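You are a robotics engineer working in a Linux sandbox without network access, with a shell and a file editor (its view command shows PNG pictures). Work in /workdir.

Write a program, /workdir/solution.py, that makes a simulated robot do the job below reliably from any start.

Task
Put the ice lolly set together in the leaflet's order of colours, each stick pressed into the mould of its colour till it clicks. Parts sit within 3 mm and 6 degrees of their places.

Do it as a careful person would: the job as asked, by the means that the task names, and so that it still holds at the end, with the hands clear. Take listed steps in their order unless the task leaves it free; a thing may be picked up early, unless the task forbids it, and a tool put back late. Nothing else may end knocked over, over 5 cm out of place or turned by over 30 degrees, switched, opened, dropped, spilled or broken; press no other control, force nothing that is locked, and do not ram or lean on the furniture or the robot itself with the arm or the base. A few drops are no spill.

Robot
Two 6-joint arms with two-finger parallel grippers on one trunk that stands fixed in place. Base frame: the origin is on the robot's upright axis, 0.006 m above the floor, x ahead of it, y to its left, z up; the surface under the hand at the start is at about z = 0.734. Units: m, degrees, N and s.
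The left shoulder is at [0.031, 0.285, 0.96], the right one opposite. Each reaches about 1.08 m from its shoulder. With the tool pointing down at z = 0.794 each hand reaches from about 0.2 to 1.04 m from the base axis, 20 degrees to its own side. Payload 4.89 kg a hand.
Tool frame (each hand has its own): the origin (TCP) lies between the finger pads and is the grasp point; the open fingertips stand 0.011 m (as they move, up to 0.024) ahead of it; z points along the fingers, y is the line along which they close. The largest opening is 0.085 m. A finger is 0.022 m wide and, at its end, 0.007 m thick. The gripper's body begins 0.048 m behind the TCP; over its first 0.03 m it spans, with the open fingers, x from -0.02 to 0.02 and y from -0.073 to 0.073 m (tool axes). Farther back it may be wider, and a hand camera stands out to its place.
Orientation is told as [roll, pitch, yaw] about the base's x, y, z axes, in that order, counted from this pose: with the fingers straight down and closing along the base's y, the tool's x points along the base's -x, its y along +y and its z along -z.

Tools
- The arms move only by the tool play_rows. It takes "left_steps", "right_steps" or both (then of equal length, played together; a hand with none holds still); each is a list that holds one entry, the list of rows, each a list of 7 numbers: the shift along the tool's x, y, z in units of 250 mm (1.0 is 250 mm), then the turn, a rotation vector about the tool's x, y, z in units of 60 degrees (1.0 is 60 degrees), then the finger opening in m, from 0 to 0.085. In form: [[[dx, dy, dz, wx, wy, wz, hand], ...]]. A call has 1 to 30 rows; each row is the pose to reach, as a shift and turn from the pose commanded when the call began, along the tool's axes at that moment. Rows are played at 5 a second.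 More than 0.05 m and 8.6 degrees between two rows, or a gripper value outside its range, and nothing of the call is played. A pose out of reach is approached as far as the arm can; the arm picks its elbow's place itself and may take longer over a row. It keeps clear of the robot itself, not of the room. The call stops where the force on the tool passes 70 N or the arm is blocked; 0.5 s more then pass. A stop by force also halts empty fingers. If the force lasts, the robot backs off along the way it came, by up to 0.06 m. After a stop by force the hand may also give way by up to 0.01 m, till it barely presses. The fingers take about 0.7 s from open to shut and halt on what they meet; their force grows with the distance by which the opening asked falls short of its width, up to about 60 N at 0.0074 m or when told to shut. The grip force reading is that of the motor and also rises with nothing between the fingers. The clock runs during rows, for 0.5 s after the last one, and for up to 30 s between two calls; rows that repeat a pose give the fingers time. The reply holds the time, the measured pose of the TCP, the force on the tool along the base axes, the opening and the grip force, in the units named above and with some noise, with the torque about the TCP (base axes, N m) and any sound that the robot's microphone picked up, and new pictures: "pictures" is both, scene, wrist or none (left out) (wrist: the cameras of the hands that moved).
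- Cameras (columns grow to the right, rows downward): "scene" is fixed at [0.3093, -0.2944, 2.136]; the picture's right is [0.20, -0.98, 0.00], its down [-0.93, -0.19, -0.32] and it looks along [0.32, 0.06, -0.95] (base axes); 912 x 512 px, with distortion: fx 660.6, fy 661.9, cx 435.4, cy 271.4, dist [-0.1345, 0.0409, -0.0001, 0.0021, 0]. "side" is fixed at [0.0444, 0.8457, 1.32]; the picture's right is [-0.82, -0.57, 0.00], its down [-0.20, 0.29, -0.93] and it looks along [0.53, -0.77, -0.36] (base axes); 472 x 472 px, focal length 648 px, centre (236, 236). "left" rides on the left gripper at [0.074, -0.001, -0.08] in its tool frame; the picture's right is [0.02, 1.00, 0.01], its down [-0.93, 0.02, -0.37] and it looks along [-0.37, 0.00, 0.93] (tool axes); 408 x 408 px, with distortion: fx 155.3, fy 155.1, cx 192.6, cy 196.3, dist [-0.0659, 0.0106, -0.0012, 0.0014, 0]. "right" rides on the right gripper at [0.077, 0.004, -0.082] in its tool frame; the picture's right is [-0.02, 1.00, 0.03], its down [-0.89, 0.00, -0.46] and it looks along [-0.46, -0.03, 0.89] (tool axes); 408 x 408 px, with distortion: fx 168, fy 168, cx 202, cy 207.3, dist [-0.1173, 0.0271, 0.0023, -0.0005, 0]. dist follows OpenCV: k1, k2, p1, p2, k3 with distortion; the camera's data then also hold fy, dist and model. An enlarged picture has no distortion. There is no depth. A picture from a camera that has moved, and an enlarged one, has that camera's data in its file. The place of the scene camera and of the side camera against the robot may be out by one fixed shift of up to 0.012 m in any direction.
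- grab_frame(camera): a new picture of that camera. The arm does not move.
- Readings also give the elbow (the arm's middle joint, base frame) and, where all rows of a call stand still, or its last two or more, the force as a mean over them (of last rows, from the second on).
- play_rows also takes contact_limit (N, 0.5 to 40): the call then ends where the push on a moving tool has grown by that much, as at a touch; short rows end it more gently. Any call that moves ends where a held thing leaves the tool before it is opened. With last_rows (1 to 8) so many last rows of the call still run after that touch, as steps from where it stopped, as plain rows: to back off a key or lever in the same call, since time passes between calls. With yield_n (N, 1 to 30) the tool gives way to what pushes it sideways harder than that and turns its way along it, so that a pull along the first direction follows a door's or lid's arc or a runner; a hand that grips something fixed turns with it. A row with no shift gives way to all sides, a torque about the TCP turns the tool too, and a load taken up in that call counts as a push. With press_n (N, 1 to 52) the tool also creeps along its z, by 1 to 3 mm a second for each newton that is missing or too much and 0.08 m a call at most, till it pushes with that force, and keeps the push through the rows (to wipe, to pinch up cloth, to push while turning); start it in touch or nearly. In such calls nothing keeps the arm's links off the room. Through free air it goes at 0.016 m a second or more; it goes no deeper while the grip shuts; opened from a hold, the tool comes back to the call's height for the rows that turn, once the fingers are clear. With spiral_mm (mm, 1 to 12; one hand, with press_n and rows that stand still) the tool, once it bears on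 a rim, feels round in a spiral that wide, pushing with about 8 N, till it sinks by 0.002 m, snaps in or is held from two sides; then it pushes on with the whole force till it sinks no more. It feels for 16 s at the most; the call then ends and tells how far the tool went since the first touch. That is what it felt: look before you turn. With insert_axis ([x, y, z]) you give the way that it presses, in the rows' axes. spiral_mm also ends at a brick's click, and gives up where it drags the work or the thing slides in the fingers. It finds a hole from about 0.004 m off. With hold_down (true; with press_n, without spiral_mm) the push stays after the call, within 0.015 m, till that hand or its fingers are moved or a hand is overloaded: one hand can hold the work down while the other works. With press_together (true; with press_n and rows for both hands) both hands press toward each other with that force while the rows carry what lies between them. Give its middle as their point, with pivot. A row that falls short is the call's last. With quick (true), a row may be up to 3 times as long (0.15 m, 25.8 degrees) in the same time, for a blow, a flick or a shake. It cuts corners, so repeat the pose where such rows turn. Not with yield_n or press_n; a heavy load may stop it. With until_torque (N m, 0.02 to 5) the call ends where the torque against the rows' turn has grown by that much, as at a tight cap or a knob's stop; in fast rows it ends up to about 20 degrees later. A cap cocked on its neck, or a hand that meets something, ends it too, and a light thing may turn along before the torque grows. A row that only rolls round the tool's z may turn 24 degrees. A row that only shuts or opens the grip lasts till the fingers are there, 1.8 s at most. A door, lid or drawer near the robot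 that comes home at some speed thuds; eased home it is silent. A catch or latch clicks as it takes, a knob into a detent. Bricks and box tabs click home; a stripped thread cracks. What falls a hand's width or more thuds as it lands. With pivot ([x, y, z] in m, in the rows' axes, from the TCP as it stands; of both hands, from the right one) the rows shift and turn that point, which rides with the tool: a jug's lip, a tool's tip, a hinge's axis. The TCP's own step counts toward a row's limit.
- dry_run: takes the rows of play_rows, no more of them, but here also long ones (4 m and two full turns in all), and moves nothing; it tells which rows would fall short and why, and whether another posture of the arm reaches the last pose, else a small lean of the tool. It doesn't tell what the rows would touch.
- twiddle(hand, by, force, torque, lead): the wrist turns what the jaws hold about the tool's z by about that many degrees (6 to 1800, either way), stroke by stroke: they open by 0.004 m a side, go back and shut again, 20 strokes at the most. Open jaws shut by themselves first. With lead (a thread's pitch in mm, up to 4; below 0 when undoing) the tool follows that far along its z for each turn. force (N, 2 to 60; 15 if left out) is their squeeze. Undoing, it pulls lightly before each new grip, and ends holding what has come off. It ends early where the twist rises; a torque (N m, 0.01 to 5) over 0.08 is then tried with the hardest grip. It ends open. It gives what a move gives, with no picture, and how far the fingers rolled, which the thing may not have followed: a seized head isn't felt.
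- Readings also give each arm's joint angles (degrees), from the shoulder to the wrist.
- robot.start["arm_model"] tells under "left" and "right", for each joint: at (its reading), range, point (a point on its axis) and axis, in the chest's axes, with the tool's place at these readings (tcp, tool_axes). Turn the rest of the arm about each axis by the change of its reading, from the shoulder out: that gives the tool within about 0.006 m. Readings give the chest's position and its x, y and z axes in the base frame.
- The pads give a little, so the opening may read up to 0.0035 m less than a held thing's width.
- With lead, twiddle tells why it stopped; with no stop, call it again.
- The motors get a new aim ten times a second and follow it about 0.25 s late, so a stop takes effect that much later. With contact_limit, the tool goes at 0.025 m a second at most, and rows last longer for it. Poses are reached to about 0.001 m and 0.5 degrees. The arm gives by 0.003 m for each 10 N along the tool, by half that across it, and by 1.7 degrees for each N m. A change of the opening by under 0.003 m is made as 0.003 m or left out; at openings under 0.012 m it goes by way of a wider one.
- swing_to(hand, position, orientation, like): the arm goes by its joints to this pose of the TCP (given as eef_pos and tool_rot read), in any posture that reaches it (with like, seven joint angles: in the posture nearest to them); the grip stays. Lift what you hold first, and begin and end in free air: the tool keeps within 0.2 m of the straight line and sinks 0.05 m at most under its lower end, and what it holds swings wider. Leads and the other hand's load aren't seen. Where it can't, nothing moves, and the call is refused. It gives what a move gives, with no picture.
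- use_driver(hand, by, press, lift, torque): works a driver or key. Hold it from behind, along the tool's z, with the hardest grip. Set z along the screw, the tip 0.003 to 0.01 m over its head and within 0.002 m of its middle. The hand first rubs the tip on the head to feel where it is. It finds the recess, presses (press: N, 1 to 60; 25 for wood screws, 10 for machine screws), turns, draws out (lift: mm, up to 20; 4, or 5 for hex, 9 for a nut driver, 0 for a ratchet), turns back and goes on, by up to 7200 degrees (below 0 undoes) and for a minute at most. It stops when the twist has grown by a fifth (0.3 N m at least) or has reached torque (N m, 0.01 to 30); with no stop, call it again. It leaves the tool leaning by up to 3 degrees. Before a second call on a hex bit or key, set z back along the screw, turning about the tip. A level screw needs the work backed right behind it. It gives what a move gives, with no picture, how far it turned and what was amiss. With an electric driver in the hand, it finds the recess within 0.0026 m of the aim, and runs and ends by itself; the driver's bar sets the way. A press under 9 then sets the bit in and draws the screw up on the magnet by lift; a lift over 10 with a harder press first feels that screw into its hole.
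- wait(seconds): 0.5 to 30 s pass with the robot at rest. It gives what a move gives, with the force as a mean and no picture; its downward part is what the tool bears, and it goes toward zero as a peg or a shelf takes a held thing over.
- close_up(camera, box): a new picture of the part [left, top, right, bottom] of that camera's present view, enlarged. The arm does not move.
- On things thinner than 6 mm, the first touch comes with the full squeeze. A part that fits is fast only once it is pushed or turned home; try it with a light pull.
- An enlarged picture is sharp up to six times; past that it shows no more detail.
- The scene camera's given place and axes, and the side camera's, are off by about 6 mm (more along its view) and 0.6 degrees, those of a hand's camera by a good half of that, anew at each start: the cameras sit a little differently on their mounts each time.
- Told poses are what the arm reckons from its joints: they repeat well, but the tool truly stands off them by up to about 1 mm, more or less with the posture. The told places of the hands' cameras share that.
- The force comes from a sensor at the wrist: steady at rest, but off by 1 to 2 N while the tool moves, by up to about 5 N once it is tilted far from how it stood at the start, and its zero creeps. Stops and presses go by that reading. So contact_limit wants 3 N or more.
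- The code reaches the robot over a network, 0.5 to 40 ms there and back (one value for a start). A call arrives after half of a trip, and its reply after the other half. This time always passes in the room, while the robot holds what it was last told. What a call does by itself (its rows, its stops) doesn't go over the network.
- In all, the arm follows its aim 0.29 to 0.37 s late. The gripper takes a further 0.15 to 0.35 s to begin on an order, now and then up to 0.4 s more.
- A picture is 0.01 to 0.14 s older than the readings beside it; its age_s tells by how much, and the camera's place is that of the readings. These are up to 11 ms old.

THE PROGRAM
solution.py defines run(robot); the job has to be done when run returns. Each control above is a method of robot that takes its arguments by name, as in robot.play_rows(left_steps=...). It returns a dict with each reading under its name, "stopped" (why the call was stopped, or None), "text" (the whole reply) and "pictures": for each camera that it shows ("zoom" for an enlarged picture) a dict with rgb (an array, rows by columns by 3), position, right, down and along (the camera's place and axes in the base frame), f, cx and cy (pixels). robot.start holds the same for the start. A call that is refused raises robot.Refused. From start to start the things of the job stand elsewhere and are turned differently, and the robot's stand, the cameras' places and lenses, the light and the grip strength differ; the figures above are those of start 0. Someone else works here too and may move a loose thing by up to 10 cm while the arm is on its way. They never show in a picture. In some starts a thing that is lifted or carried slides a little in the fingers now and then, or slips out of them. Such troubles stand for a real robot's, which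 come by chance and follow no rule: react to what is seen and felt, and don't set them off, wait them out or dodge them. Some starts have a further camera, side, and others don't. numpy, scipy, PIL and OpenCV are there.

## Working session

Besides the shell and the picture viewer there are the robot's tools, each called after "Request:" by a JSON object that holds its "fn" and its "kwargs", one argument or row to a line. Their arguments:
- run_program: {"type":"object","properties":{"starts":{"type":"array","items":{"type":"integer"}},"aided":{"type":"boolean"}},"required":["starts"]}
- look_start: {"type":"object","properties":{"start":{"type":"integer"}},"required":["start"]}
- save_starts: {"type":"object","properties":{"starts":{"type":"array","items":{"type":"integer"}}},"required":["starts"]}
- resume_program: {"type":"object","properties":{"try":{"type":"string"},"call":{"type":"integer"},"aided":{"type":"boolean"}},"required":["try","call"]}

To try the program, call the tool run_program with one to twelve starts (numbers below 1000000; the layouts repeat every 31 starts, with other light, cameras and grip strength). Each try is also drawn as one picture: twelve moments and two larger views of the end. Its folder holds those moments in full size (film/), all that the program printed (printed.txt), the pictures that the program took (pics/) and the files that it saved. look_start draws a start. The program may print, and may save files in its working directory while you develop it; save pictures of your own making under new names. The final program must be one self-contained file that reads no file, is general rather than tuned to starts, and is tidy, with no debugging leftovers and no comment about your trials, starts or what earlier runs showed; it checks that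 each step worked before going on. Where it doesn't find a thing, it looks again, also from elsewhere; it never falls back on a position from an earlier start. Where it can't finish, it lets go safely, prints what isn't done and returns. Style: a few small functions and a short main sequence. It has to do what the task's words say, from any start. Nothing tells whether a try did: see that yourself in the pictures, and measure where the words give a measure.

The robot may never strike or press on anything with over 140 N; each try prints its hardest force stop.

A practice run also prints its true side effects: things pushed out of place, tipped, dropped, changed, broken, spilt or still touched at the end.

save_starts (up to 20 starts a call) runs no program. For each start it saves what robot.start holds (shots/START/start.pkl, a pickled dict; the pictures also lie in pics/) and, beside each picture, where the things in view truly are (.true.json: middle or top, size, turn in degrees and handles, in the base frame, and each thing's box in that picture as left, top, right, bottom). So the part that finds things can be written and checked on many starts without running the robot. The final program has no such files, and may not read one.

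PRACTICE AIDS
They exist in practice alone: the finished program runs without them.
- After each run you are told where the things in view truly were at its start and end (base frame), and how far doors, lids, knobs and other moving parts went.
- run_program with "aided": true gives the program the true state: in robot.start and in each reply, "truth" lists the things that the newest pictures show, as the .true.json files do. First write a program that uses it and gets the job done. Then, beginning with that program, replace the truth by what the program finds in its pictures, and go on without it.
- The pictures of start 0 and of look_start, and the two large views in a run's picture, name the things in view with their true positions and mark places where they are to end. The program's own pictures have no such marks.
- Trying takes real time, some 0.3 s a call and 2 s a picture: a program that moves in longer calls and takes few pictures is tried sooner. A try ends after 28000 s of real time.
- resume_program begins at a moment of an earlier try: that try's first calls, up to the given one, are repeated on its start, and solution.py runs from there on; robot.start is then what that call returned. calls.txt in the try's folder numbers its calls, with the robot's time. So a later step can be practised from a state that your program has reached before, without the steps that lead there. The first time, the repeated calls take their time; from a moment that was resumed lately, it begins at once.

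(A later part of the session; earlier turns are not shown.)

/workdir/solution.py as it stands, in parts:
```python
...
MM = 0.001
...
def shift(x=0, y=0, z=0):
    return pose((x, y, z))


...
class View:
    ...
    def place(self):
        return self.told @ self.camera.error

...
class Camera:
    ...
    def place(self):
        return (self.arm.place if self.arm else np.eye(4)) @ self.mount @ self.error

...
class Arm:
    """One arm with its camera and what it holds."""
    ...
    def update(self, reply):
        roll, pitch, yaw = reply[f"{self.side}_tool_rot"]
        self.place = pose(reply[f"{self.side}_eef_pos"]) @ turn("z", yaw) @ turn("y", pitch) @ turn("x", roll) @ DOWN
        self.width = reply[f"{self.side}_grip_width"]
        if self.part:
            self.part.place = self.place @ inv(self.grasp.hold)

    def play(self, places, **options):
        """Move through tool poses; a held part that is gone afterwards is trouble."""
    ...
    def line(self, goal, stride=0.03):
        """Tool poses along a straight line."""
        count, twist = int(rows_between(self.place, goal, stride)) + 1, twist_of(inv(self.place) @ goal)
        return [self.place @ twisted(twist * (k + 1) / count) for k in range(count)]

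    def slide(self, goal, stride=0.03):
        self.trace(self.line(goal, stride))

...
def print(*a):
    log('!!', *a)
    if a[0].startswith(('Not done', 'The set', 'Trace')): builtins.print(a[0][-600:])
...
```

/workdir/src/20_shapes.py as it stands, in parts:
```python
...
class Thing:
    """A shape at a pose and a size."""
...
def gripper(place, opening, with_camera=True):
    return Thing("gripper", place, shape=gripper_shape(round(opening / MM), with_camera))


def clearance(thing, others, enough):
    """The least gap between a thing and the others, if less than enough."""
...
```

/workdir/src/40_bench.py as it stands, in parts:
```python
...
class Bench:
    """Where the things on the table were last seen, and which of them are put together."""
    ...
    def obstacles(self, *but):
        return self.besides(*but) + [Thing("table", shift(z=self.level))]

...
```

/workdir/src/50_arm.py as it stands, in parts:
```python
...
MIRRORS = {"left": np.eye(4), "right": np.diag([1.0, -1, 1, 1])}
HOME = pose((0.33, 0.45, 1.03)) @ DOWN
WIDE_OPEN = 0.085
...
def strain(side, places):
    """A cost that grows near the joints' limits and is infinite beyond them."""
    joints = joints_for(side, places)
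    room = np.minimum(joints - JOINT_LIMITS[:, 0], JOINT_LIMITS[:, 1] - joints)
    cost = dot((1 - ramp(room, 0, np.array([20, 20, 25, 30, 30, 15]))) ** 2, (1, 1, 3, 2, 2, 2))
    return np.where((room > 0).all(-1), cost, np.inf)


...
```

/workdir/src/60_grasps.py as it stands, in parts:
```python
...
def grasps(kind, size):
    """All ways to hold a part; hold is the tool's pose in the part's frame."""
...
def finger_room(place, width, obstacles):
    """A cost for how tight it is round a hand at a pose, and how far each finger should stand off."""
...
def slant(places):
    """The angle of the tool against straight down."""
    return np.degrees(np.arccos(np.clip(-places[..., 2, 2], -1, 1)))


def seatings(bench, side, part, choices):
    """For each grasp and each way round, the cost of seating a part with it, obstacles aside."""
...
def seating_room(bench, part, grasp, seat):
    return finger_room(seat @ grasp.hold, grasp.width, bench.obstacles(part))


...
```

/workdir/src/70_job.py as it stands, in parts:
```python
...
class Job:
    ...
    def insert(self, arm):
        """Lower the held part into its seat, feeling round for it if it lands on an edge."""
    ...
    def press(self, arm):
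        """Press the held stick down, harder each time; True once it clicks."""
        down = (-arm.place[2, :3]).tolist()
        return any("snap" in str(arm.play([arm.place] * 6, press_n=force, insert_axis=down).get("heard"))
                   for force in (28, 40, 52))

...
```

View /workdir/v/a.jpg

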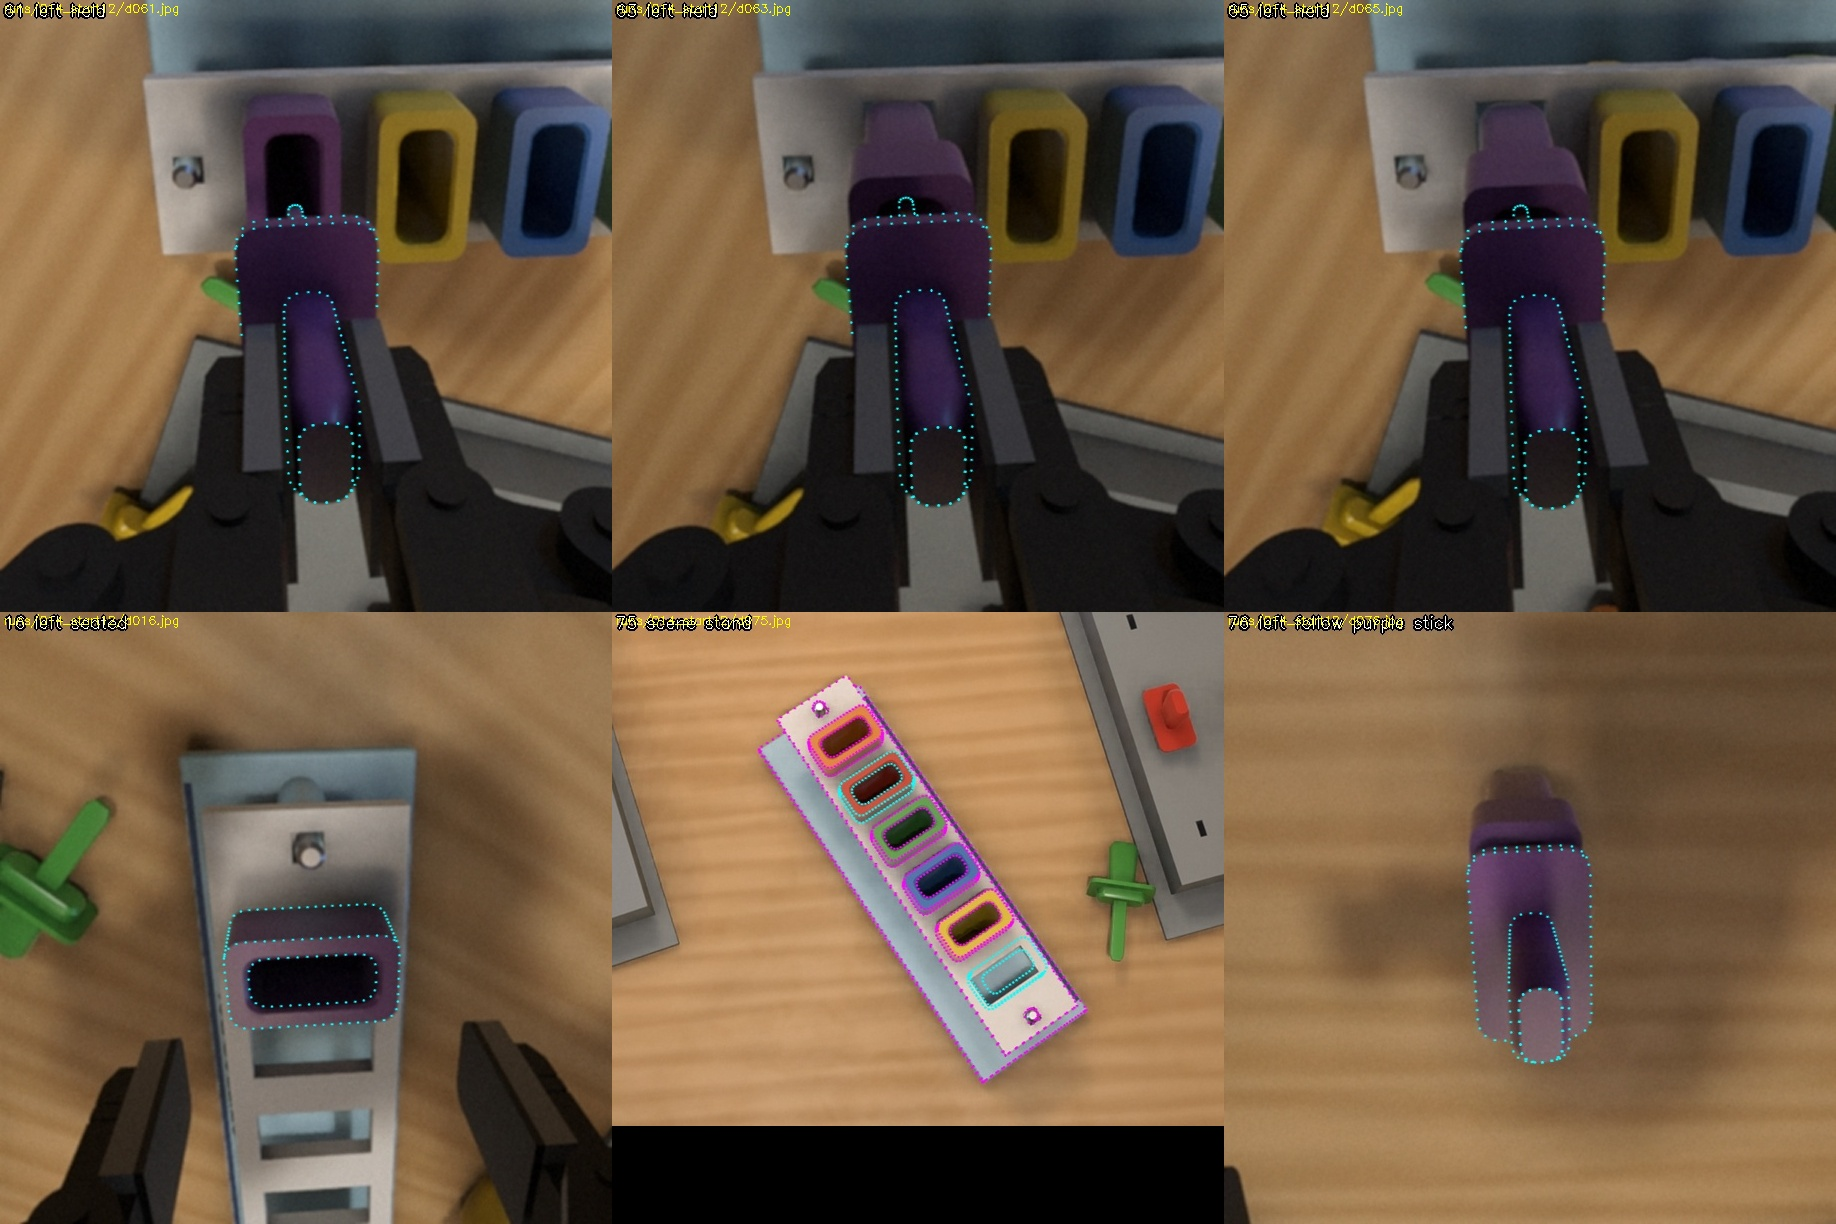

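```bash
cd /workdir && cat src/10* src/20* src/30* src/50* > solution.py && cat >> solution.py <<'E'

np.set_printoptions(precision=1, suppress=True, linewidth=200)
def run(robot):
    class R:
        start = dict(robot.start); Refused = robot.Refused
        def __getattr__(s, n): return getattr(robot, n)
    r = R(); o = robot.wait(seconds=0.5); r.start.update({k: v for k, v in o.items() if k != 'pictures'}); r.start['pictures'] = {}
    arm = Arm(r, 'left'); arm.opening = 0.0035
    f = open('log.txt', 'w')
    def truth():
        T = robot.grab_frame(camera='left')['truth']
        out = []
        for n in ('stick', 'mould'):
            c = [t for t in T if t['name'].endswith(n)]
            t = min(c, key=lambda t: norm(np.array(t['centre'][:2]) - (0.6426, -0.0866)))
            out.append((t['centre'], t['yaw'], t['tilt']))
        return out
    top = arm.place.copy(); top[:2, 3] = (0.6426, -0.0866)
    print(arm.place[:3, 3] * 1000, truth(), file=f)
    z0 = 0.8729
    def at(dx, dy, h):
        p = top @ shift(dx * MM, dy * MM); p[2, 3] = z0 + h * MM; return p
    for dx, dy, fast in [(0, 0, 0), (0, 0, 0), (0, 1, 0), (0, -1, 0), (0, 2.5, 0), (0, -2.5, 0), (2, 0, 0), (-2, 0, 0), (6, 0, 0), (0, 0, 1), (0, 0, 1), (0, 1, 1), (0, -1, 1)]:
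        arm.slide(at(dx, dy, 60))
        if fast:
            o = arm.play(arm.line(at(dx, dy, 13), 0.015) + [at(dx, dy, 13)])
        else:
            o = arm.play(arm.line(at(dx, dy, 9), 0.004), contact_limit=3)
        print(dx, dy, fast, 'h %.1f' % ((arm.place[2, 3] - z0) * 1000), np.array(o['left_wrist_force']), bool(o['stopped']), o.get('heard'), truth(), file=f)
        arm.slide(at(dx, dy, 60), 0.01)
        print('    up', truth()[1], file=f, flush=True)
E
```

```text
(no output)
```

Request:
{"fn": "resume_program", "kwargs": {
  "try": "014_start12",
  "call": 280,
  "aided": true
}}

```text
start 12: the program ran to its end; ended at 483 s after 68 calls; force stops 0; side effects: lolly purple stick is still touched; picture: runs/015_start12/film.png
truly, at the start (base frame, m): lolly stand middle [0.726, -0.041, 0.777], turned 28.0 degrees; lolly rack middle [0.796, 0.37, 0.757], turned 11.0 degrees; lolly mould middle [0.819, 0.281, 0.781], turned -79.0 degrees; lolly mould middle [0.777, 0.101, 0.775], turned -88.0 degrees; lolly mould middle [0.688, 0.225, 0.781], turned 167.0 degrees; lolly mould middle [0.891, 0.115, 0.745], turned -97.0 degrees; lolly mould middle [1.09, 0.272, 0.775], turned 71.0 degrees; lolly mould middle [0.755, 0.194, 0.781], turned -79.0 degrees; lolly stick middle [0.916, -0.065, 0.748], turned 180.0 degrees; lolly stick middle [0.679, -0.313, 0.754], turned -101.0 degrees; lolly stick middle [0.92, -0.403, 0.748], turned -166.0 degrees; lolly stick middle [0.687, -0.177, 0.748], turned -16.0 degrees; lolly stick middle [0.806, -0.226, 0.784], turned -82.0 degrees; lolly stick middle [0.815, -0.298, 0.784], turned -82.0 degrees; mould board middle [0.814, 0.285, 0.756], turned -79.0 degrees; stick board middle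 [0.806, -0.263, 0.756], turned -82.0 degrees
truly, at the end (base frame, m): lolly stand middle [0.725, -0.041, 0.777], turned 28.0 degrees; lolly rack middle [0.725, -0.041, 0.809], turned 28.0 degrees; lolly mould middle [0.64, -0.085, 0.841], turned -152.0 degrees; lolly mould middle [0.674, -0.067, 0.793], turned -152.0 degrees; lolly mould middle [0.708, -0.05, 0.793], turned 28.0 degrees; lolly mould middle [0.742, -0.032, 0.793], turned -153.0 degrees; lolly mould middle [0.775, -0.014, 0.793], turned 28.0 degrees; lolly mould middle [0.809, 0.003, 0.793], turned -153.0 degrees; lolly stick middle [0.642, -0.086, 0.9], turned -152.0 degrees; lolly stick middle [0.679, -0.313, 0.754], turned -101.0 degrees; lolly stick middle [0.92, -0.403, 0.748], turned -166.0 degrees; lolly stick middle [0.687, -0.177, 0.748], turned -16.0 degrees; lolly stick middle [0.806, -0.226, 0.784], turned -82.0 degrees; lolly stick middle [0.815, -0.298, 0.784], turned -82.0 degrees; stick board middle [0.806, -0.263, 0.756], turned -82.0 degrees; mould board middle [0.814, 0.285, 0.756], turned -79.0 degrees
```

```bash
cd /workdir && cat runs/015_start12/log.txt; ls runs/015_start12/pics | head -30
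```

```text
[643.  -87.1 936.8] [([0.643, -0.087, 0.893], -151.0, 0), ([0.643, -0.086, 0.793], -152.0, 0)]
0 0 0 h 30.4 [0.9 0.4 0.6] True None [([0.643, -0.086, 0.859], -151.0, 0), ([0.643, -0.087, 0.794], -152.0, 1)]
    up ([0.643, -0.087, 0.824], -152.0, 1)
0 0 0 h 29.5 [0.3 0.4 1.4] True None [([0.643, -0.086, 0.858], -151.0, 0), ([0.642, -0.086, 0.793], -152.0, 0)]
    up ([0.642, -0.087, 0.823], -152.0, 1)
0 1 0 h 29.3 [0.7 0.5 0.3] True None [([0.644, -0.086, 0.858], -151.0, 0), ([0.644, -0.087, 0.794], -152.0, 2)]
    up ([0.644, -0.086, 0.825], -152.0, 2)
0 -1 0 h 28.5 [0.8 0.1 1.2] True None [([0.642, -0.087, 0.857], -151.0, 0), ([0.642, -0.087, 0.793], -152.0, 0)]
    up ([0.642, -0.087, 0.825], -152.0, 0)
0 2.5 0 h 27.8 [0.1 0.4 0.8] True None [([0.645, -0.086, 0.857], -151.0, 1), ([0.644, -0.086, 0.793], -152.0, 0)]
    up ([0.644, -0.085, 0.831], -152.0, 2)
0 -2.5 0 h 34.0 [0.  0.1 0. ] True None [([0.641, -0.087, 0.869], -151.0, 0), ([0.643, -0.086, 0.806], -152.0, 7)]
    up ([0.642, -0.087, 0.832], -152.0, 6)
2 0 0 h 19.9 [ 0.7 -0.1  0.6] True None [([0.642, -0.084, 0.854], -151.0, 0), ([0.642, -0.084, 0.793], -152.0, 0)]
    up ([0.641, -0.084, 0.834], -152.0, 2)
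-2 0 0 h 18.9 [ 0.7  0.  -0.1] True None [([0.643, -0.088, 0.854], -151.0, 0), ([0.643, -0.087, 0.794], -152.0, 0)]
    up ([0.643, -0.087, 0.836], -152.0, 1)
6 0 0 h 17.8 [1.4 0.  1. ] True None [([0.64, -0.081, 0.852], -151.0, 0), ([0.64, -0.081, 0.793], -153.0, 0)]
    up ([0.639, -0.08, 0.835], -153.0, 1)
0 0 1 h 17.2 [-0.7  1.6  9.5] False None [([0.642, -0.087, 0.852], -151.0, 0), ([0.642, -0.086, 0.793], -152.0, 0)]
    up ([0.642, -0.086, 0.832], -152.0, 0)
0 0 1 h 13.5 [-0.3  0.6  1.5] False None [([0.643, -0.087, 0.852], -152.0, 0), ([0.642, -0.085, 0.793], -152.0, 1)]
    up ([0.642, -0.084, 0.84], -152.0, 1)
0 1 1 h 13.3 [0.1 0.4 1.1] False None [([0.643, -0.085, 0.852], -152.0, 1), ([0.642, -0.084, 0.793], -152.0, 1)]
    up ([0.642, -0.083, 0.839], -152.0, 0)
0 -1 1 h 13.0 [0.7 0.6 1.1] False None [([0.642, -0.086, 0.852], -152.0, 1), ([0.641, -0.085, 0.793], -152.0, 0)]
    up ([0.64, -0.085, 0.841], -152.0, 0)
322_zoom.json
322_zoom.png
325_left.json
325_left.png
326_left.json
326_left.png
329_left.json
329_left.png
331_left.json
331_left.png
334_left.json
334_left.png
336_left.json
336_left.png
339_left.json
339_left.png
341_left.json
341_left.png
344_left.json
344_left.png
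346_left.json
346_left.png
350_left.json
350_left.png
352_left.json
352_left.png
355_left.json
355_left.png
357_left.json
357_left.png
```

```bash
cd /workdir && python3 - <<'E'
s=open('solution.py').read()
i=s.index('    for dx, dy, fast in')
s=s[:i]+'''    for dx in (8, -8, 4, -4, 2, -2, 1, -1, 0):
      for dy in (3, -3, 1.5, -1.5, 0):
        arm.slide(at(dx, dy, 40), 0.01)
        o = arm.play(arm.line(at(dx, dy, 27), 0.004) + [at(dx, dy, 27)] * 2)
        h = (arm.place[2, 3] - z0) * 1000
        arm.slide(at(dx, dy, 40), 0.01)
        m = truth()[1]
        print(dx, dy, 'h %.1f' % h, np.array(o['left_wrist_force']), o.get('heard') or '', m, file=f, flush=True)
        if m[0][2] > 0.796: return
'''
open('solution.py','w').write(s)
E
cp solution.py dev/probe.py
```

```text
(no output)
```

Request:
{"fn": "resume_program", "kwargs": {
  "try": "014_start12",
  "call": 280,
  "aided": true
}}

```text
start 12: the program ran to its end; ended at 519 s after 103 calls; force stops 0; side effects: lolly purple stick is still touched; picture: runs/016_start12/film.png
truly, at the start (base frame, m): lolly stand middle [0.726, -0.041, 0.777], turned 28.0 degrees; lolly rack middle [0.796, 0.37, 0.757], turned 11.0 degrees; lolly mould middle [0.819, 0.281, 0.781], turned -79.0 degrees; lolly mould middle [0.777, 0.101, 0.775], turned -88.0 degrees; lolly mould middle [0.688, 0.225, 0.781], turned 167.0 degrees; lolly mould middle [0.891, 0.115, 0.745], turned -97.0 degrees; lolly mould middle [1.09, 0.272, 0.775], turned 71.0 degrees; lolly mould middle [0.755, 0.194, 0.781], turned -79.0 degrees; lolly stick middle [0.916, -0.065, 0.748], turned 180.0 degrees; lolly stick middle [0.679, -0.313, 0.754], turned -101.0 degrees; lolly stick middle [0.92, -0.403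, 0.748], turned -166.0 degrees; lolly stick middle [0.687, -0.177, 0.748], turned -16.0 degrees; lolly stick middle [0.806, -0.226, 0.784], turned -82.0 degrees; lolly stick middle [0.815, -0.298, 0.784], turned -82.0 degrees; mould board middle [0.814, 0.285, 0.756], turned -79.0 degrees; stick board middle [0.806, -0.263, 0.756], turned -82.0 degrees
truly, at the end (base frame, m): lolly stand middle [0.726, -0.041, 0.777], turned 28.0 degrees; lolly rack middle [0.726, -0.041, 0.809], turned 28.0 degrees; lolly mould middle [0.642, -0.086, 0.8], turned -152.0 degrees; lolly mould middle [0.676, -0.068, 0.793], turned -152.0 degrees; lolly mould middle [0.709, -0.051, 0.793], turned 28.0 degrees; lolly mould middle [0.744, -0.033, 0.793], turned -152.0 degrees; lolly mould middle [0.776, -0.014, 0.793], turned 28.0 degrees; lolly mould middle [0.811, 0.003, 0.793], turned -152.0 degrees; lolly stick middle [0.641, -0.084, 0.866], turned -151.0 degrees; lolly stick middle [0.679, -0.313, 0.754], turned -101.0 degrees; lolly stick middle [0.92, -0.403, 0.748], turned -166.0 degrees; lolly stick middle [0.687, -0.177, 0.748], turned -16.0 degrees; lolly stick middle [0.806, -0.226, 0.784], turned -82.0 degrees; lolly stick middle [0.815, -0.298, 0.784], turned -82.0 degrees; stick board middle [0.806, -0.263, 0.756], turned -82.0 degrees; mould board middle [0.814, 0.285, 0.756], turned -79.0 degrees
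```

```bash
cd /workdir && cat runs/016_start12/log.txt
```

```text
[643.1 -87.4 936.7] [([0.643, -0.087, 0.893], -151.0, 0), ([0.643, -0.086, 0.793], -152.0, 0)]
8 3 h 27.2 [ 0.5 -0.2  0.7]  ([0.643, -0.086, 0.793], -152.0, 0)
8 -3 h 26.9 [0.3 0.6 0.5]  ([0.643, -0.086, 0.793], -152.0, 0)
8 1.5 h 26.6 [0.6 0.5 1.3]  ([0.643, -0.086, 0.793], -152.0, 0)
8 -1.5 h 27.6 [0.3 0.2 0.8]  ([0.643, -0.086, 0.793], -152.0, 0)
8 0 h 26.3 [0.  0.1 0.6]  ([0.643, -0.086, 0.793], -152.0, 0)
-8 3 h 26.3 [ 0.2 -0.2  0.5]  ([0.643, -0.086, 0.793], -152.0, 0)
-8 -3 h 26.6 [0.6 0.3 0.9]  ([0.643, -0.086, 0.793], -152.0, 0)
-8 1.5 h 27.6 [ 0.6 -0.5  0.9]  ([0.643, -0.086, 0.793], -152.0, 0)
-8 -1.5 h 27.6 [0.7 0.  0.7]  ([0.643, -0.086, 0.793], -152.0, 0)
-8 0 h 27.1 [0.4 0.4 0.8]  ([0.643, -0.086, 0.793], -152.0, 0)
4 3 h 27.5 [0.6 0.1 0.8]  ([0.643, -0.086, 0.793], -152.0, 0)
4 -3 h 27.5 [0.5 0.2 1.3]  ([0.643, -0.086, 0.793], -152.0, 0)
4 1.5 h 26.6 [0.3 0.5 0.9]  ([0.643, -0.086, 0.793], -152.0, 0)
4 -1.5 h 27.8 [ 0.6 -0.1  0.8]  ([0.643, -0.086, 0.793], -152.0, 0)
4 0 h 27.5 [0.5 0.5 1. ]  ([0.643, -0.086, 0.793], -152.0, 0)
-4 3 h 27.2 [0.2 0.1 0.6]  ([0.643, -0.086, 0.793], -152.0, 0)
-4 -3 h 26.8 [0.3 0.5 1.1]  ([0.643, -0.086, 0.793], -152.0, 0)
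-4 1.5 h 27.6 [0.6 0.3 1.1]  ([0.643, -0.086, 0.793], -152.0, 0)
-4 -1.5 h 26.8 [0.9 0.2 0.7]  ([0.643, -0.086, 0.793], -152.0, 0)
-4 0 h 27.0 [0.5 0.1 0.8]  ([0.643, -0.086, 0.793], -152.0, 0)
2 3 h 27.1 [0.6 0.  0.7]  ([0.643, -0.086, 0.793], -152.0, 0)
2 -3 h 27.3 [0.5 0.4 0.6]  ([0.643, -0.086, 0.793], -152.0, 0)
2 1.5 h 26.6 [0.6 0.3 0.9]  ([0.643, -0.086, 0.793], -152.0, 0)
2 -1.5 h 27.8 [ 0.4 -0.2  0.5]  ([0.643, -0.086, 0.793], -152.0, 0)
2 0 h 30.1 [-0.5  0.9  5.9]  ([0.642, -0.086, 0.8], -152.0, 2)
```

```bash
cd /workdir && python3 - <<'E'
s=open('dev/probe.py').read()
i=s.index('    for dx in (8')
s=s[:i]+'''    path = [(8, 0, 40), (8, 0, 24), (4, 0, 24), (2, 0, 24), (0, 0, 24), (-4, 0, 24), (-8, 0, 24), (-8, 0, 13), (-4, 0, 13), (0, 0, 13), (2, 0, 13), (6, 0, 13), (1, 3, 13), (1, 1, 13), (1, 0, 13), (1, -1, 13), (1, -3, 13),
            (1, 0, 13), (1, 0, 20), (1, 0, 26), (1, 0, 9), (1, 0, 6), (1, 0, 4), (1, 0, 2), (1, 0, 0), (1, 0, -2), (1, 0, -4), (1, 0, -7), (1, 0, -10), (1, 0, -13), (1, 0, 0), (1, 0, 6)]
    for dx, dy, z in path:
        a = arm.place if z == 40 else last
        last = at(dx, dy, z); arm.place = a
        o = arm.play(arm.line(last, 0.004) + [last] * 2)
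        print(dx, dy, z, 'h %.1f' % ((arm.place[2, 3] - z0) * 1000), np.array(o['left_wrist_force']), o.get('heard') or '', truth(), file=f, flush=True)
'''
open('solution.py','w').write(s)
E
```

```text
(no output)
```

Request:
{"fn": "resume_program", "kwargs": {
  "try": "014_start12",
  "call": 280,
  "aided": true
}}

```text
start 12: the program ran to its end; ended at 461 s after 67 calls; force stops 0; side effects: lolly purple stick is still touched; picture: runs/017_start12/film.png
truly, at the start (base frame, m): lolly stand middle [0.726, -0.041, 0.777], turned 28.0 degrees; lolly rack middle [0.796, 0.37, 0.757], turned 11.0 degrees; lolly mould middle [0.819, 0.281, 0.781], turned -79.0 degrees; lolly mould middle [0.777, 0.101, 0.775], turned -88.0 degrees; lolly mould middle [0.688, 0.225, 0.781], turned 167.0 degrees; lolly mould middle [0.891, 0.115, 0.745], turned -97.0 degrees; lolly mould middle [1.09, 0.272, 0.775], turned 71.0 degrees; lolly mould middle [0.755, 0.194, 0.781], turned -79.0 degrees; lolly stick middle [0.916, -0.065, 0.748], turned 180.0 degrees; lolly stick middle [0.679, -0.313, 0.754], turned -101.0 degrees; lolly stick middle [0.92, -0.403, 0.748], turned -166.0 degrees; lolly stick middle [0.687, -0.177, 0.748], turned -16.0 degrees; lolly stick middle [0.806, -0.226, 0.784], turned -82.0 degrees; lolly stick middle [0.815, -0.298, 0.784], turned -82.0 degrees; mould board middle [0.814, 0.285, 0.756], turned -79.0 degrees; stick board middle [0.806, -0.263, 0.756], turned -82.0 degrees
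truly, at the end (base frame, m): lolly stand middle [0.727, -0.044, 0.777], turned 29.0 degrees; lolly rack middle [0.728, -0.044, 0.809], turned 29.0 degrees; lolly mould middle [0.645, -0.09, 0.796], turned -151.0 degrees; lolly mould middle [0.678, -0.072, 0.793], turned -151.0 degrees; lolly mould middle [0.711, -0.054, 0.793], turned 29.0 degrees; lolly mould middle [0.745, -0.035, 0.793], turned -151.0 degrees; lolly mould middle [0.777, -0.016, 0.793], turned 30.0 degrees; lolly mould middle [0.811, 0.002, 0.793], turned -151.0 degrees; lolly stick middle [0.643, -0.087, 0.839], turned -151.0 degrees; lolly stick middle [0.679, -0.313, 0.754], turned -101.0 degrees; lolly stick middle [0.92, -0.403, 0.748], turned -166.0 degrees; lolly stick middle [0.687, -0.177, 0.748], turned -16.0 degrees; lolly stick middle [0.806, -0.226, 0.784], turned -82.0 degrees; lolly stick middle [0.815, -0.298, 0.784], turned -82.0 degrees; stick board middle [0.806, -0.263, 0.756], turned -82.0 degrees; mould board middle [0.814, 0.285, 0.756], turned -79.0 degrees
```

```bash
cd /workdir && cat runs/017_start12/log.txt
```

```text
[643.1 -87.4 936.7] [([0.643, -0.087, 0.893], -151.0, 0), ([0.643, -0.086, 0.793], -152.0, 0)]
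8 0 40 h 40.0 [0.4 0.  0.9]  [([0.639, -0.079, 0.869], -151.0, 0), ([0.643, -0.086, 0.793], -152.0, 0)]
8 0 24 h 24.8 [0.6 0.3 0.6]  [([0.639, -0.079, 0.854], -151.0, 0), ([0.643, -0.086, 0.793], -152.0, 0)]
4 0 24 h 24.0 [0.3 0.6 0.4]  [([0.64, -0.082, 0.853], -151.0, 0), ([0.643, -0.086, 0.793], -152.0, 0)]
2 0 24 h 23.7 [0.  0.6 0.2]  [([0.642, -0.084, 0.853], -151.0, 0), ([0.643, -0.086, 0.793], -152.0, 0)]
0 0 24 h 24.4 [0.1 1.5 0.2]  [([0.642, -0.086, 0.853], -151.0, 0), ([0.643, -0.087, 0.793], -152.0, 0)]
-4 0 24 h 24.2 [0.6 1.1 0.2]  [([0.644, -0.089, 0.853], -151.0, 0), ([0.645, -0.091, 0.793], -152.0, 0)]
-8 0 24 h 24.2 [0.1 1.7 0.1]  [([0.646, -0.093, 0.853], -151.0, 0), ([0.647, -0.094, 0.793], -151.0, 0)]
-8 0 13 h 21.0 [-2.3  2.3 15.8]  [([0.647, -0.093, 0.85], -151.0, 0), ([0.647, -0.094, 0.793], -151.0, 0)]
-4 0 13 h 21.4 [ 0.5 -2.5 14.4]  [([0.646, -0.092, 0.85], -151.0, 1), ([0.647, -0.093, 0.793], -152.0, 0)]
0 0 13 h 21.0 [ 1.8 -3.8 13.4]  [([0.645, -0.09, 0.85], -151.0, 3), ([0.646, -0.092, 0.793], -151.0, 0)]
2 0 13 h 20.6 [ 0.4 -3.7 13.1]  [([0.644, -0.088, 0.85], -151.0, 4), ([0.646, -0.092, 0.793], -151.0, 0)]
6 0 13 h 20.3 [ 1.3 -3.4 11.5]  [([0.643, -0.085, 0.85], -151.0, 5), ([0.645, -0.09, 0.793], -151.0, 0)]
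1 3 13 h 19.9 [-4.8  0.6 14.2]  [([0.644, -0.087, 0.85], -151.0, 4), ([0.646, -0.091, 0.793], -151.0, 0)]
1 1 13 h 19.9 [-2.5  2.1 14.1]  [([0.644, -0.087, 0.85], -151.0, 4), ([0.646, -0.091, 0.793], -151.0, 0)]
1 0 13 h 18.0 [0.6 1.6 8.3]  [([0.644, -0.088, 0.848], -151.0, 4), ([0.646, -0.091, 0.793], -151.0, 0)]
1 -1 13 h 17.9 [0.4 1.9 8.6]  [([0.644, -0.088, 0.848], -151.0, 4), ([0.646, -0.091, 0.793], -151.0, 0)]
1 -3 13 h 18.0 [1.6 1.  9.4]  [([0.642, -0.089, 0.848], -151.0, 5), ([0.644, -0.092, 0.793], -151.0, 0)]
1 0 13 h 17.8 [-1.5  0.3  8.1]  [([0.643, -0.088, 0.848], -151.0, 4), ([0.645, -0.092, 0.793], -151.0, 0)]
1 0 20 h 20.3 [0.2 0.  0.1]  [([0.644, -0.087, 0.85], -151.0, 4), ([0.645, -0.091, 0.795], -151.0, 0)]
1 0 26 h 26.2 [ 0.5 -0.2 -0.2]  [([0.644, -0.087, 0.856], -151.0, 4), ([0.645, -0.091, 0.801], -151.0, 0)]
1 0 9 h 17.6 [-0.5  2.1 15.6]  [([0.644, -0.088, 0.848], -151.0, 4), ([0.646, -0.091, 0.793], -151.0, 0)]
1 0 6 h 13.9 [-0.8  0.5 14.5]  [([0.644, -0.088, 0.844], -151.0, 5), ([0.646, -0.091, 0.793], -151.0, 0)]
1 0 4 h 10.1 [ 0.6 -1.1 10.6]  [([0.644, -0.088, 0.84], -151.0, 5), ([0.646, -0.091, 0.793], -151.0, 0)]
1 0 2 h 7.1 [1.4 0.5 8.7]  [([0.644, -0.088, 0.837], -151.0, 5), ([0.646, -0.091, 0.793], -151.0, 0)]
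1 0 0 h 7.0 [ 0.9  1.3 13.8]  [([0.644, -0.088, 0.837], -151.0, 5), ([0.646, -0.091, 0.793], -151.0, 0)]
1 0 -2 h 6.9 [-0.6  0.6 17.6]  [([0.644, -0.088, 0.837], -151.0, 5), ([0.646, -0.091, 0.793], -151.0, 0)]
1 0 -4 h 6.7 [-0.4  2.4 20.9]  [([0.644, -0.088, 0.837], -151.0, 5), ([0.646, -0.091, 0.793], -151.0, 0)]
1 0 -7 h 6.7 [-1.3  0.8 25.2]  [([0.644, -0.088, 0.837], -151.0, 5), ([0.646, -0.091, 0.793], -151.0, 0)]
1 0 -10 h 6.5 [-2.5  2.  30.6]  [([0.644, -0.088, 0.837], -151.0, 5), ([0.646, -0.091, 0.793], -151.0, 0)]
1 0 -13 h 3.4 [-2.5  1.2 30.1]  [([0.644, -0.088, 0.837], -151.0, 4), ([0.646, -0.091, 0.793], -151.0, 0)]
1 0 0 h 3.4 [ 0.8 -0.5  5.8]  [([0.644, -0.088, 0.837], -151.0, 4), ([0.646, -0.091, 0.793], -151.0, 0)]
1 0 6 h 6.2 [0.7 0.1 0.3]  [([0.643, -0.087, 0.839], -151.0, 4), ([0.645, -0.09, 0.796], -151.0, 0)]
```

```bash
cd /workdir && dev/lg 014 12 588 596; dev/lg 014 12 616 626; dev/lg 014 12 783 1200 | grep -E " \. |feel|press|!!" | head -24; grep -E "\. (left|right) \{\}" runs/014_start0/log.txt | head -5
```

```text
[760 #589] held 0.71 slid [-0.3 0.1 1.1 -0.1 0.1 0.3] err [0.1 -0.3 0.6] tilt 0/0 d116
[760 #590] stand True 0.48 moved [-0. -0.2 -0.1] d117
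[764 #592] . left {} [708.3 -48.6 892.3] F [-0.8 0.7 13. ] g 0.0115 
[765 #593] . left {cl 5} [708.5 -48.3 876.2] F [0.9 0.1 0.3] g 0.0115 r6 force on the too
[765 #593] feel True [0.2 -0.4 3.4]
[767 #594] . left {'press_n': 28} [709.3 -48.4 872.2] F [-2.1 0.2 28. ] g 0.0115 snap
[767 #594] press True [0.8 -0.8 -0.6]
[808 #617] held 0.77 slid [-0.6 -0. 1. -0. -0.1 -0. ] err [0.3 -0.2 -0.2] tilt 0/1 d123
[808 #618] stand True 0.59 moved [0. 0.6 -1. ] d124
[812 #620] . right {} [744.2 -30.7 893. ] F [-2. 0.3 15.2] g 0.0115 
[814 #621] . right {cl 5} [743.7 -30.6 872.4] F [-0.4 0.4 2. ] g 0.0115 r7 force on the too snap
[814 #621] feel True [0.1 0.3 0.6]
[815 #622] . right {'press_n': 28} [743.7 -30.4 872.3] F [-5.6 -1.8 27.4] g 0.0115 
[817 #623] . right {'press_n': 40} [743.9 -30.3 862. ] F [-6.3 -3. 31.4] g 0.0112 
[819 #624] . right {'press_n': 52} [744. -30.3 861.5] F [-11.3 -3. 52.9] g 0.0112 
[819 #624] press False [0.5 0.4 -10.3]
[822 #626] !! green stick: the right arm stopped short: None
[1025 #783] !! green stick: the right arm stopped short: None
[1048 #797] . right {cl 5} [783.3 -17.6 883.3] F [-0.6 0.7 0.6] g 0.0115 r3 force on the too
[1048 #797] feel True [0.3 -0.1 12.1]
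[1055 #804] . right {cl 5} [782. -17. 883.] F [0. 0.7 0. ] g 0.0115 r3 force on the too
[1055 #804] feel True [-0.3 0.5 12.3]
[1061 #810] . right {cl 5} [781.7 -16.6 883.1] F [0.4 0.9 0.5] g 0.0115 r3 force on the too
[1061 #810] feel True [0.2 0.1 12.5]
[1066 #816] . right {cl 5} [782.8 -15.5 883.1] F [-0.3 0.2 0.2] g 0.0115 r3 force on the too
[1066 #816] feel True [1.8 -0. 12.3]
[1072 #822] . right {cl 5} [780.6 -16.2 883.1] F [0. 0.6 0.3] g 0.0115 r3 force on the too
[1072 #822] feel True [-0.9 0.2 12.2]
[1078 #828] . right {cl 5} [779.9 -16. 882.9] F [-0.3 0.6 0.8] g 0.0115 r3 force on the too
[1078 #828] feel True [-0.1 0.7 12.2]
[1084 #834] . right {cl 5} [780.1 -16.8 883. ] F [0.1 1.2 -0.1] g 0.0115 r3 force on the too
[1084 #834] feel True [0. -1.3 12.3]
[1086 #835] !! red stick: the red stick does not go in
[1092 #837] . right {cl 4} [499.8 -400.6 822.9] F [-0.4 0.9 -0.5] g 0.0115 r12 force on the too
[1092 #837] feel True [-422.3 -218. -47.8]
[1118 #863] feel False [-0.1 -0.1 -4.1]
[1120 #864] . right {'press_n': 28} [780.5 -19.8 851.6] F [-0.8 1.8 25.9] g 0.0115 
[1122 #865] . right {'press_n': 40} [782.8 -19.2 843.7] F [0.6 2.6 30.9] g 0.0112 
[1124 #866] . right {'press_n': 52} [782.6 -19.1 839.6] F [-1.4 0.8 51.8] g 0.0112 
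[1124 #866] press False [2.7 -0.4 -30.9]
[1127 #868] !! red stick: the right arm stopped short: None
```

```bash
cd /workdir
cat > dev/ld.py <<'E'
import sys, pickle, glob, types
sys.path.insert(0, '/workdir')
src = ''.join(open(f).read() for f in sorted(glob.glob('/workdir/src/*.py')))
exec(compile(src, 'src', 'exec'), globals())
np.set_printoptions(precision=2, suppress=True, linewidth=200)
def load(path):
    d = pickle.load(open(path, 'rb')); b = Bench(d['level']); b.size, b.order, b.size_doubt = d['size'], d['order'], 0
    b.things = {k: Thing(*v) for k, v in d['things'].items()}; b.built = [b.things[k] for k in d['built']]
    arms = []
    for side in MIRRORS:
        a = Arm.__new__(Arm); a.side = side; a.home = a.place = MIRRORS[side] @ HOME @ MIRRORS[side]; a.part = a.grasp = None; a.width = a.opening = WIDE_OPEN
        a.camera = types.SimpleNamespace(mount=d['cams'][side][2]); arms.append(a)
    return b, arms
E
OMP_NUM_THREADS=1 python3 - <<'E'
import sys; sys.path.insert(0,'dev')
from ld import *
b,arms=load(sorted(glob.glob('runs/014_start3/bench*'))[0])
r=b.things['rack']; print(inv(b.things['mould board'].place)@r.place*1000)
for g in grasps('rack',b.size):
    if slant(g.hold)<1:
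        p=r.place@g.hold
        if g.hold[0,0]>0: print(g.hold[:3,3]*1000, round(g.width*1000), finger_room(p,g.width,b.obstacles()), {str(t):round(1000*c,1) for t in b.obstacles() if (c:=clearance(gripper(p,g.width+.003),[t],.004))<.001}, strain('left',p), [(round(c,1), seating_room(b,r,*i)[0]) for c,i in seatings(b,'left',r,[g])])
E
dev/sh 014 3 2 1 1 6
```

```text
[[ -999.99    -2.38    -2.81   -13.14]
 [    2.38 -1000.       1.64    99.47]
 [   -2.82     1.63   999.99    18.79]
 [    0.       0.       0.    1000.  ]]
[ 0.   -0.   15.11] 54 (inf, 0.006) {'mould board': np.float64(-5.1), 'orange mould': np.float64(-11.2)} 0.0 [(np.float64(0.0), 0.0), (np.float64(1.6), 0.0)]
[ 0.   -0.   19.11] 54 (inf, 0.006) {'mould board': np.float64(-5.1), 'orange mould': np.float64(-10.7)} 0.0 [(np.float64(0.4), 0.0), (np.float64(2.0), 0.0)]
[ 0.   -0.   21.11] 54 (inf, 0.006) {'mould board': np.float64(-5.1), 'orange mould': np.float64(-10.4)} 0.0 [(np.float64(0.6), 0.0), (np.float64(2.2), 0.0)]
[-13.89  -0.    15.11] 54 (inf, 0.006) {'mould board': np.float64(-5.2), 'orange mould': np.float64(-11.3)} 0.0 [(np.float64(0.6), 0.0), (np.float64(2.2), 0.0)]
[-13.89  -0.    19.11] 54 (inf, 0.006) {'mould board': np.float64(-5.2), 'orange mould': np.float64(-10.8)} 0.0 [(np.float64(1.0), 0.0), (np.float64(2.6), 0.0)]
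[-13.89  -0.    21.11] 54 (inf, 0.006) {'mould board': np.float64(-5.2), 'orange mould': np.float64(-10.5)} 0.0 [(np.float64(1.2), 0.0), (np.float64(2.8), 0.0)]
[13.89 -0.   15.11] 54 (inf, 0.006) {'mould board': np.float64(-5.1), 'orange mould': np.float64(-7.3)} 0.0 [(np.float64(0.6), 0.0), (np.float64(2.3), 0.0)]
[13.89 -0.   19.11] 54 (inf, 0.006) {'mould board': np.float64(-5.1), 'orange mould': np.float64(-7.3)} 0.0 [(np.float64(1.0), 0.0), (np.float64(2.7), 0.0)]
[13.89 -0.   21.11] 54 (inf, 0.006) {'mould board': np.float64(-5.1), 'orange mould': np.float64(-7.3)} 0.0 [(np.float64(1.2), 0.0), (np.float64(2.9), 0.0)]
[-27.78  -0.    15.11] 54 (inf, 0.006) {'mould board': np.float64(-5.2), 'orange mould': np.float64(-11.4)} 0.0 [(np.float64(1.2), 0.0), (np.float64(2.8), 0.0)]
[-27.78  -0.    19.11] 54 (inf, 0.006) {'mould board': np.float64(-5.2), 'orange mould': np.float64(-10.9)} 0.0 [(np.float64(1.6), 0.0), (np.float64(3.2), 0.0)]
[-27.78  -0.    21.11] 54 (inf, 0.006) {'mould board': np.float64(-5.2), 'orange mould': np.float64(-10.6)} 0.0 [(np.float64(1.8), 0.0), (np.float64(3.4), 0.0)]
[27.78 -0.   15.11] 54 (inf, 0.006) {'mould board': np.float64(-5.1), 'blue mould': np.float64(-2.3)} 0.0 [(np.float64(1.2), 0.0), (np.float64(2.9), 0.0)]
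[27.78 -0.   19.11] 54 (inf, 0.006) {'mould board': np.float64(-5.1), 'blue mould': np.float64(-2.4)} 0.0 [(np.float64(1.6), 0.0), (np.float64(3.3), 0.0)]
[27.78 -0.   21.11] 54 (inf, 0.006) {'mould board': np.float64(-5.1), 'blue mould': np.float64(-2.3)} 0.0 [(np.float64(1.8), 0.0), (np.float64(3.5), 0.0)]
[ 0.    0.   19.38] 16 (inf, 0.006) {'rack': np.float64(-3.6)} 0.0 [(np.float64(1.0), 0.0), (np.float64(1.0), 0.0)]
[ 0.    0.   22.38] 16 (inf, 0.006) {'rack': np.float64(-3.2)} 0.0 [(np.float64(1.3), 0.0), (np.float64(1.3), 0.0)]
[ 0.    0.   25.38] 16 (inf, 0.006) {'rack': np.float64(-3.6)} 0.0 [(np.float64(1.6), 0.0), (np.float64(1.6), 0.0)]
```

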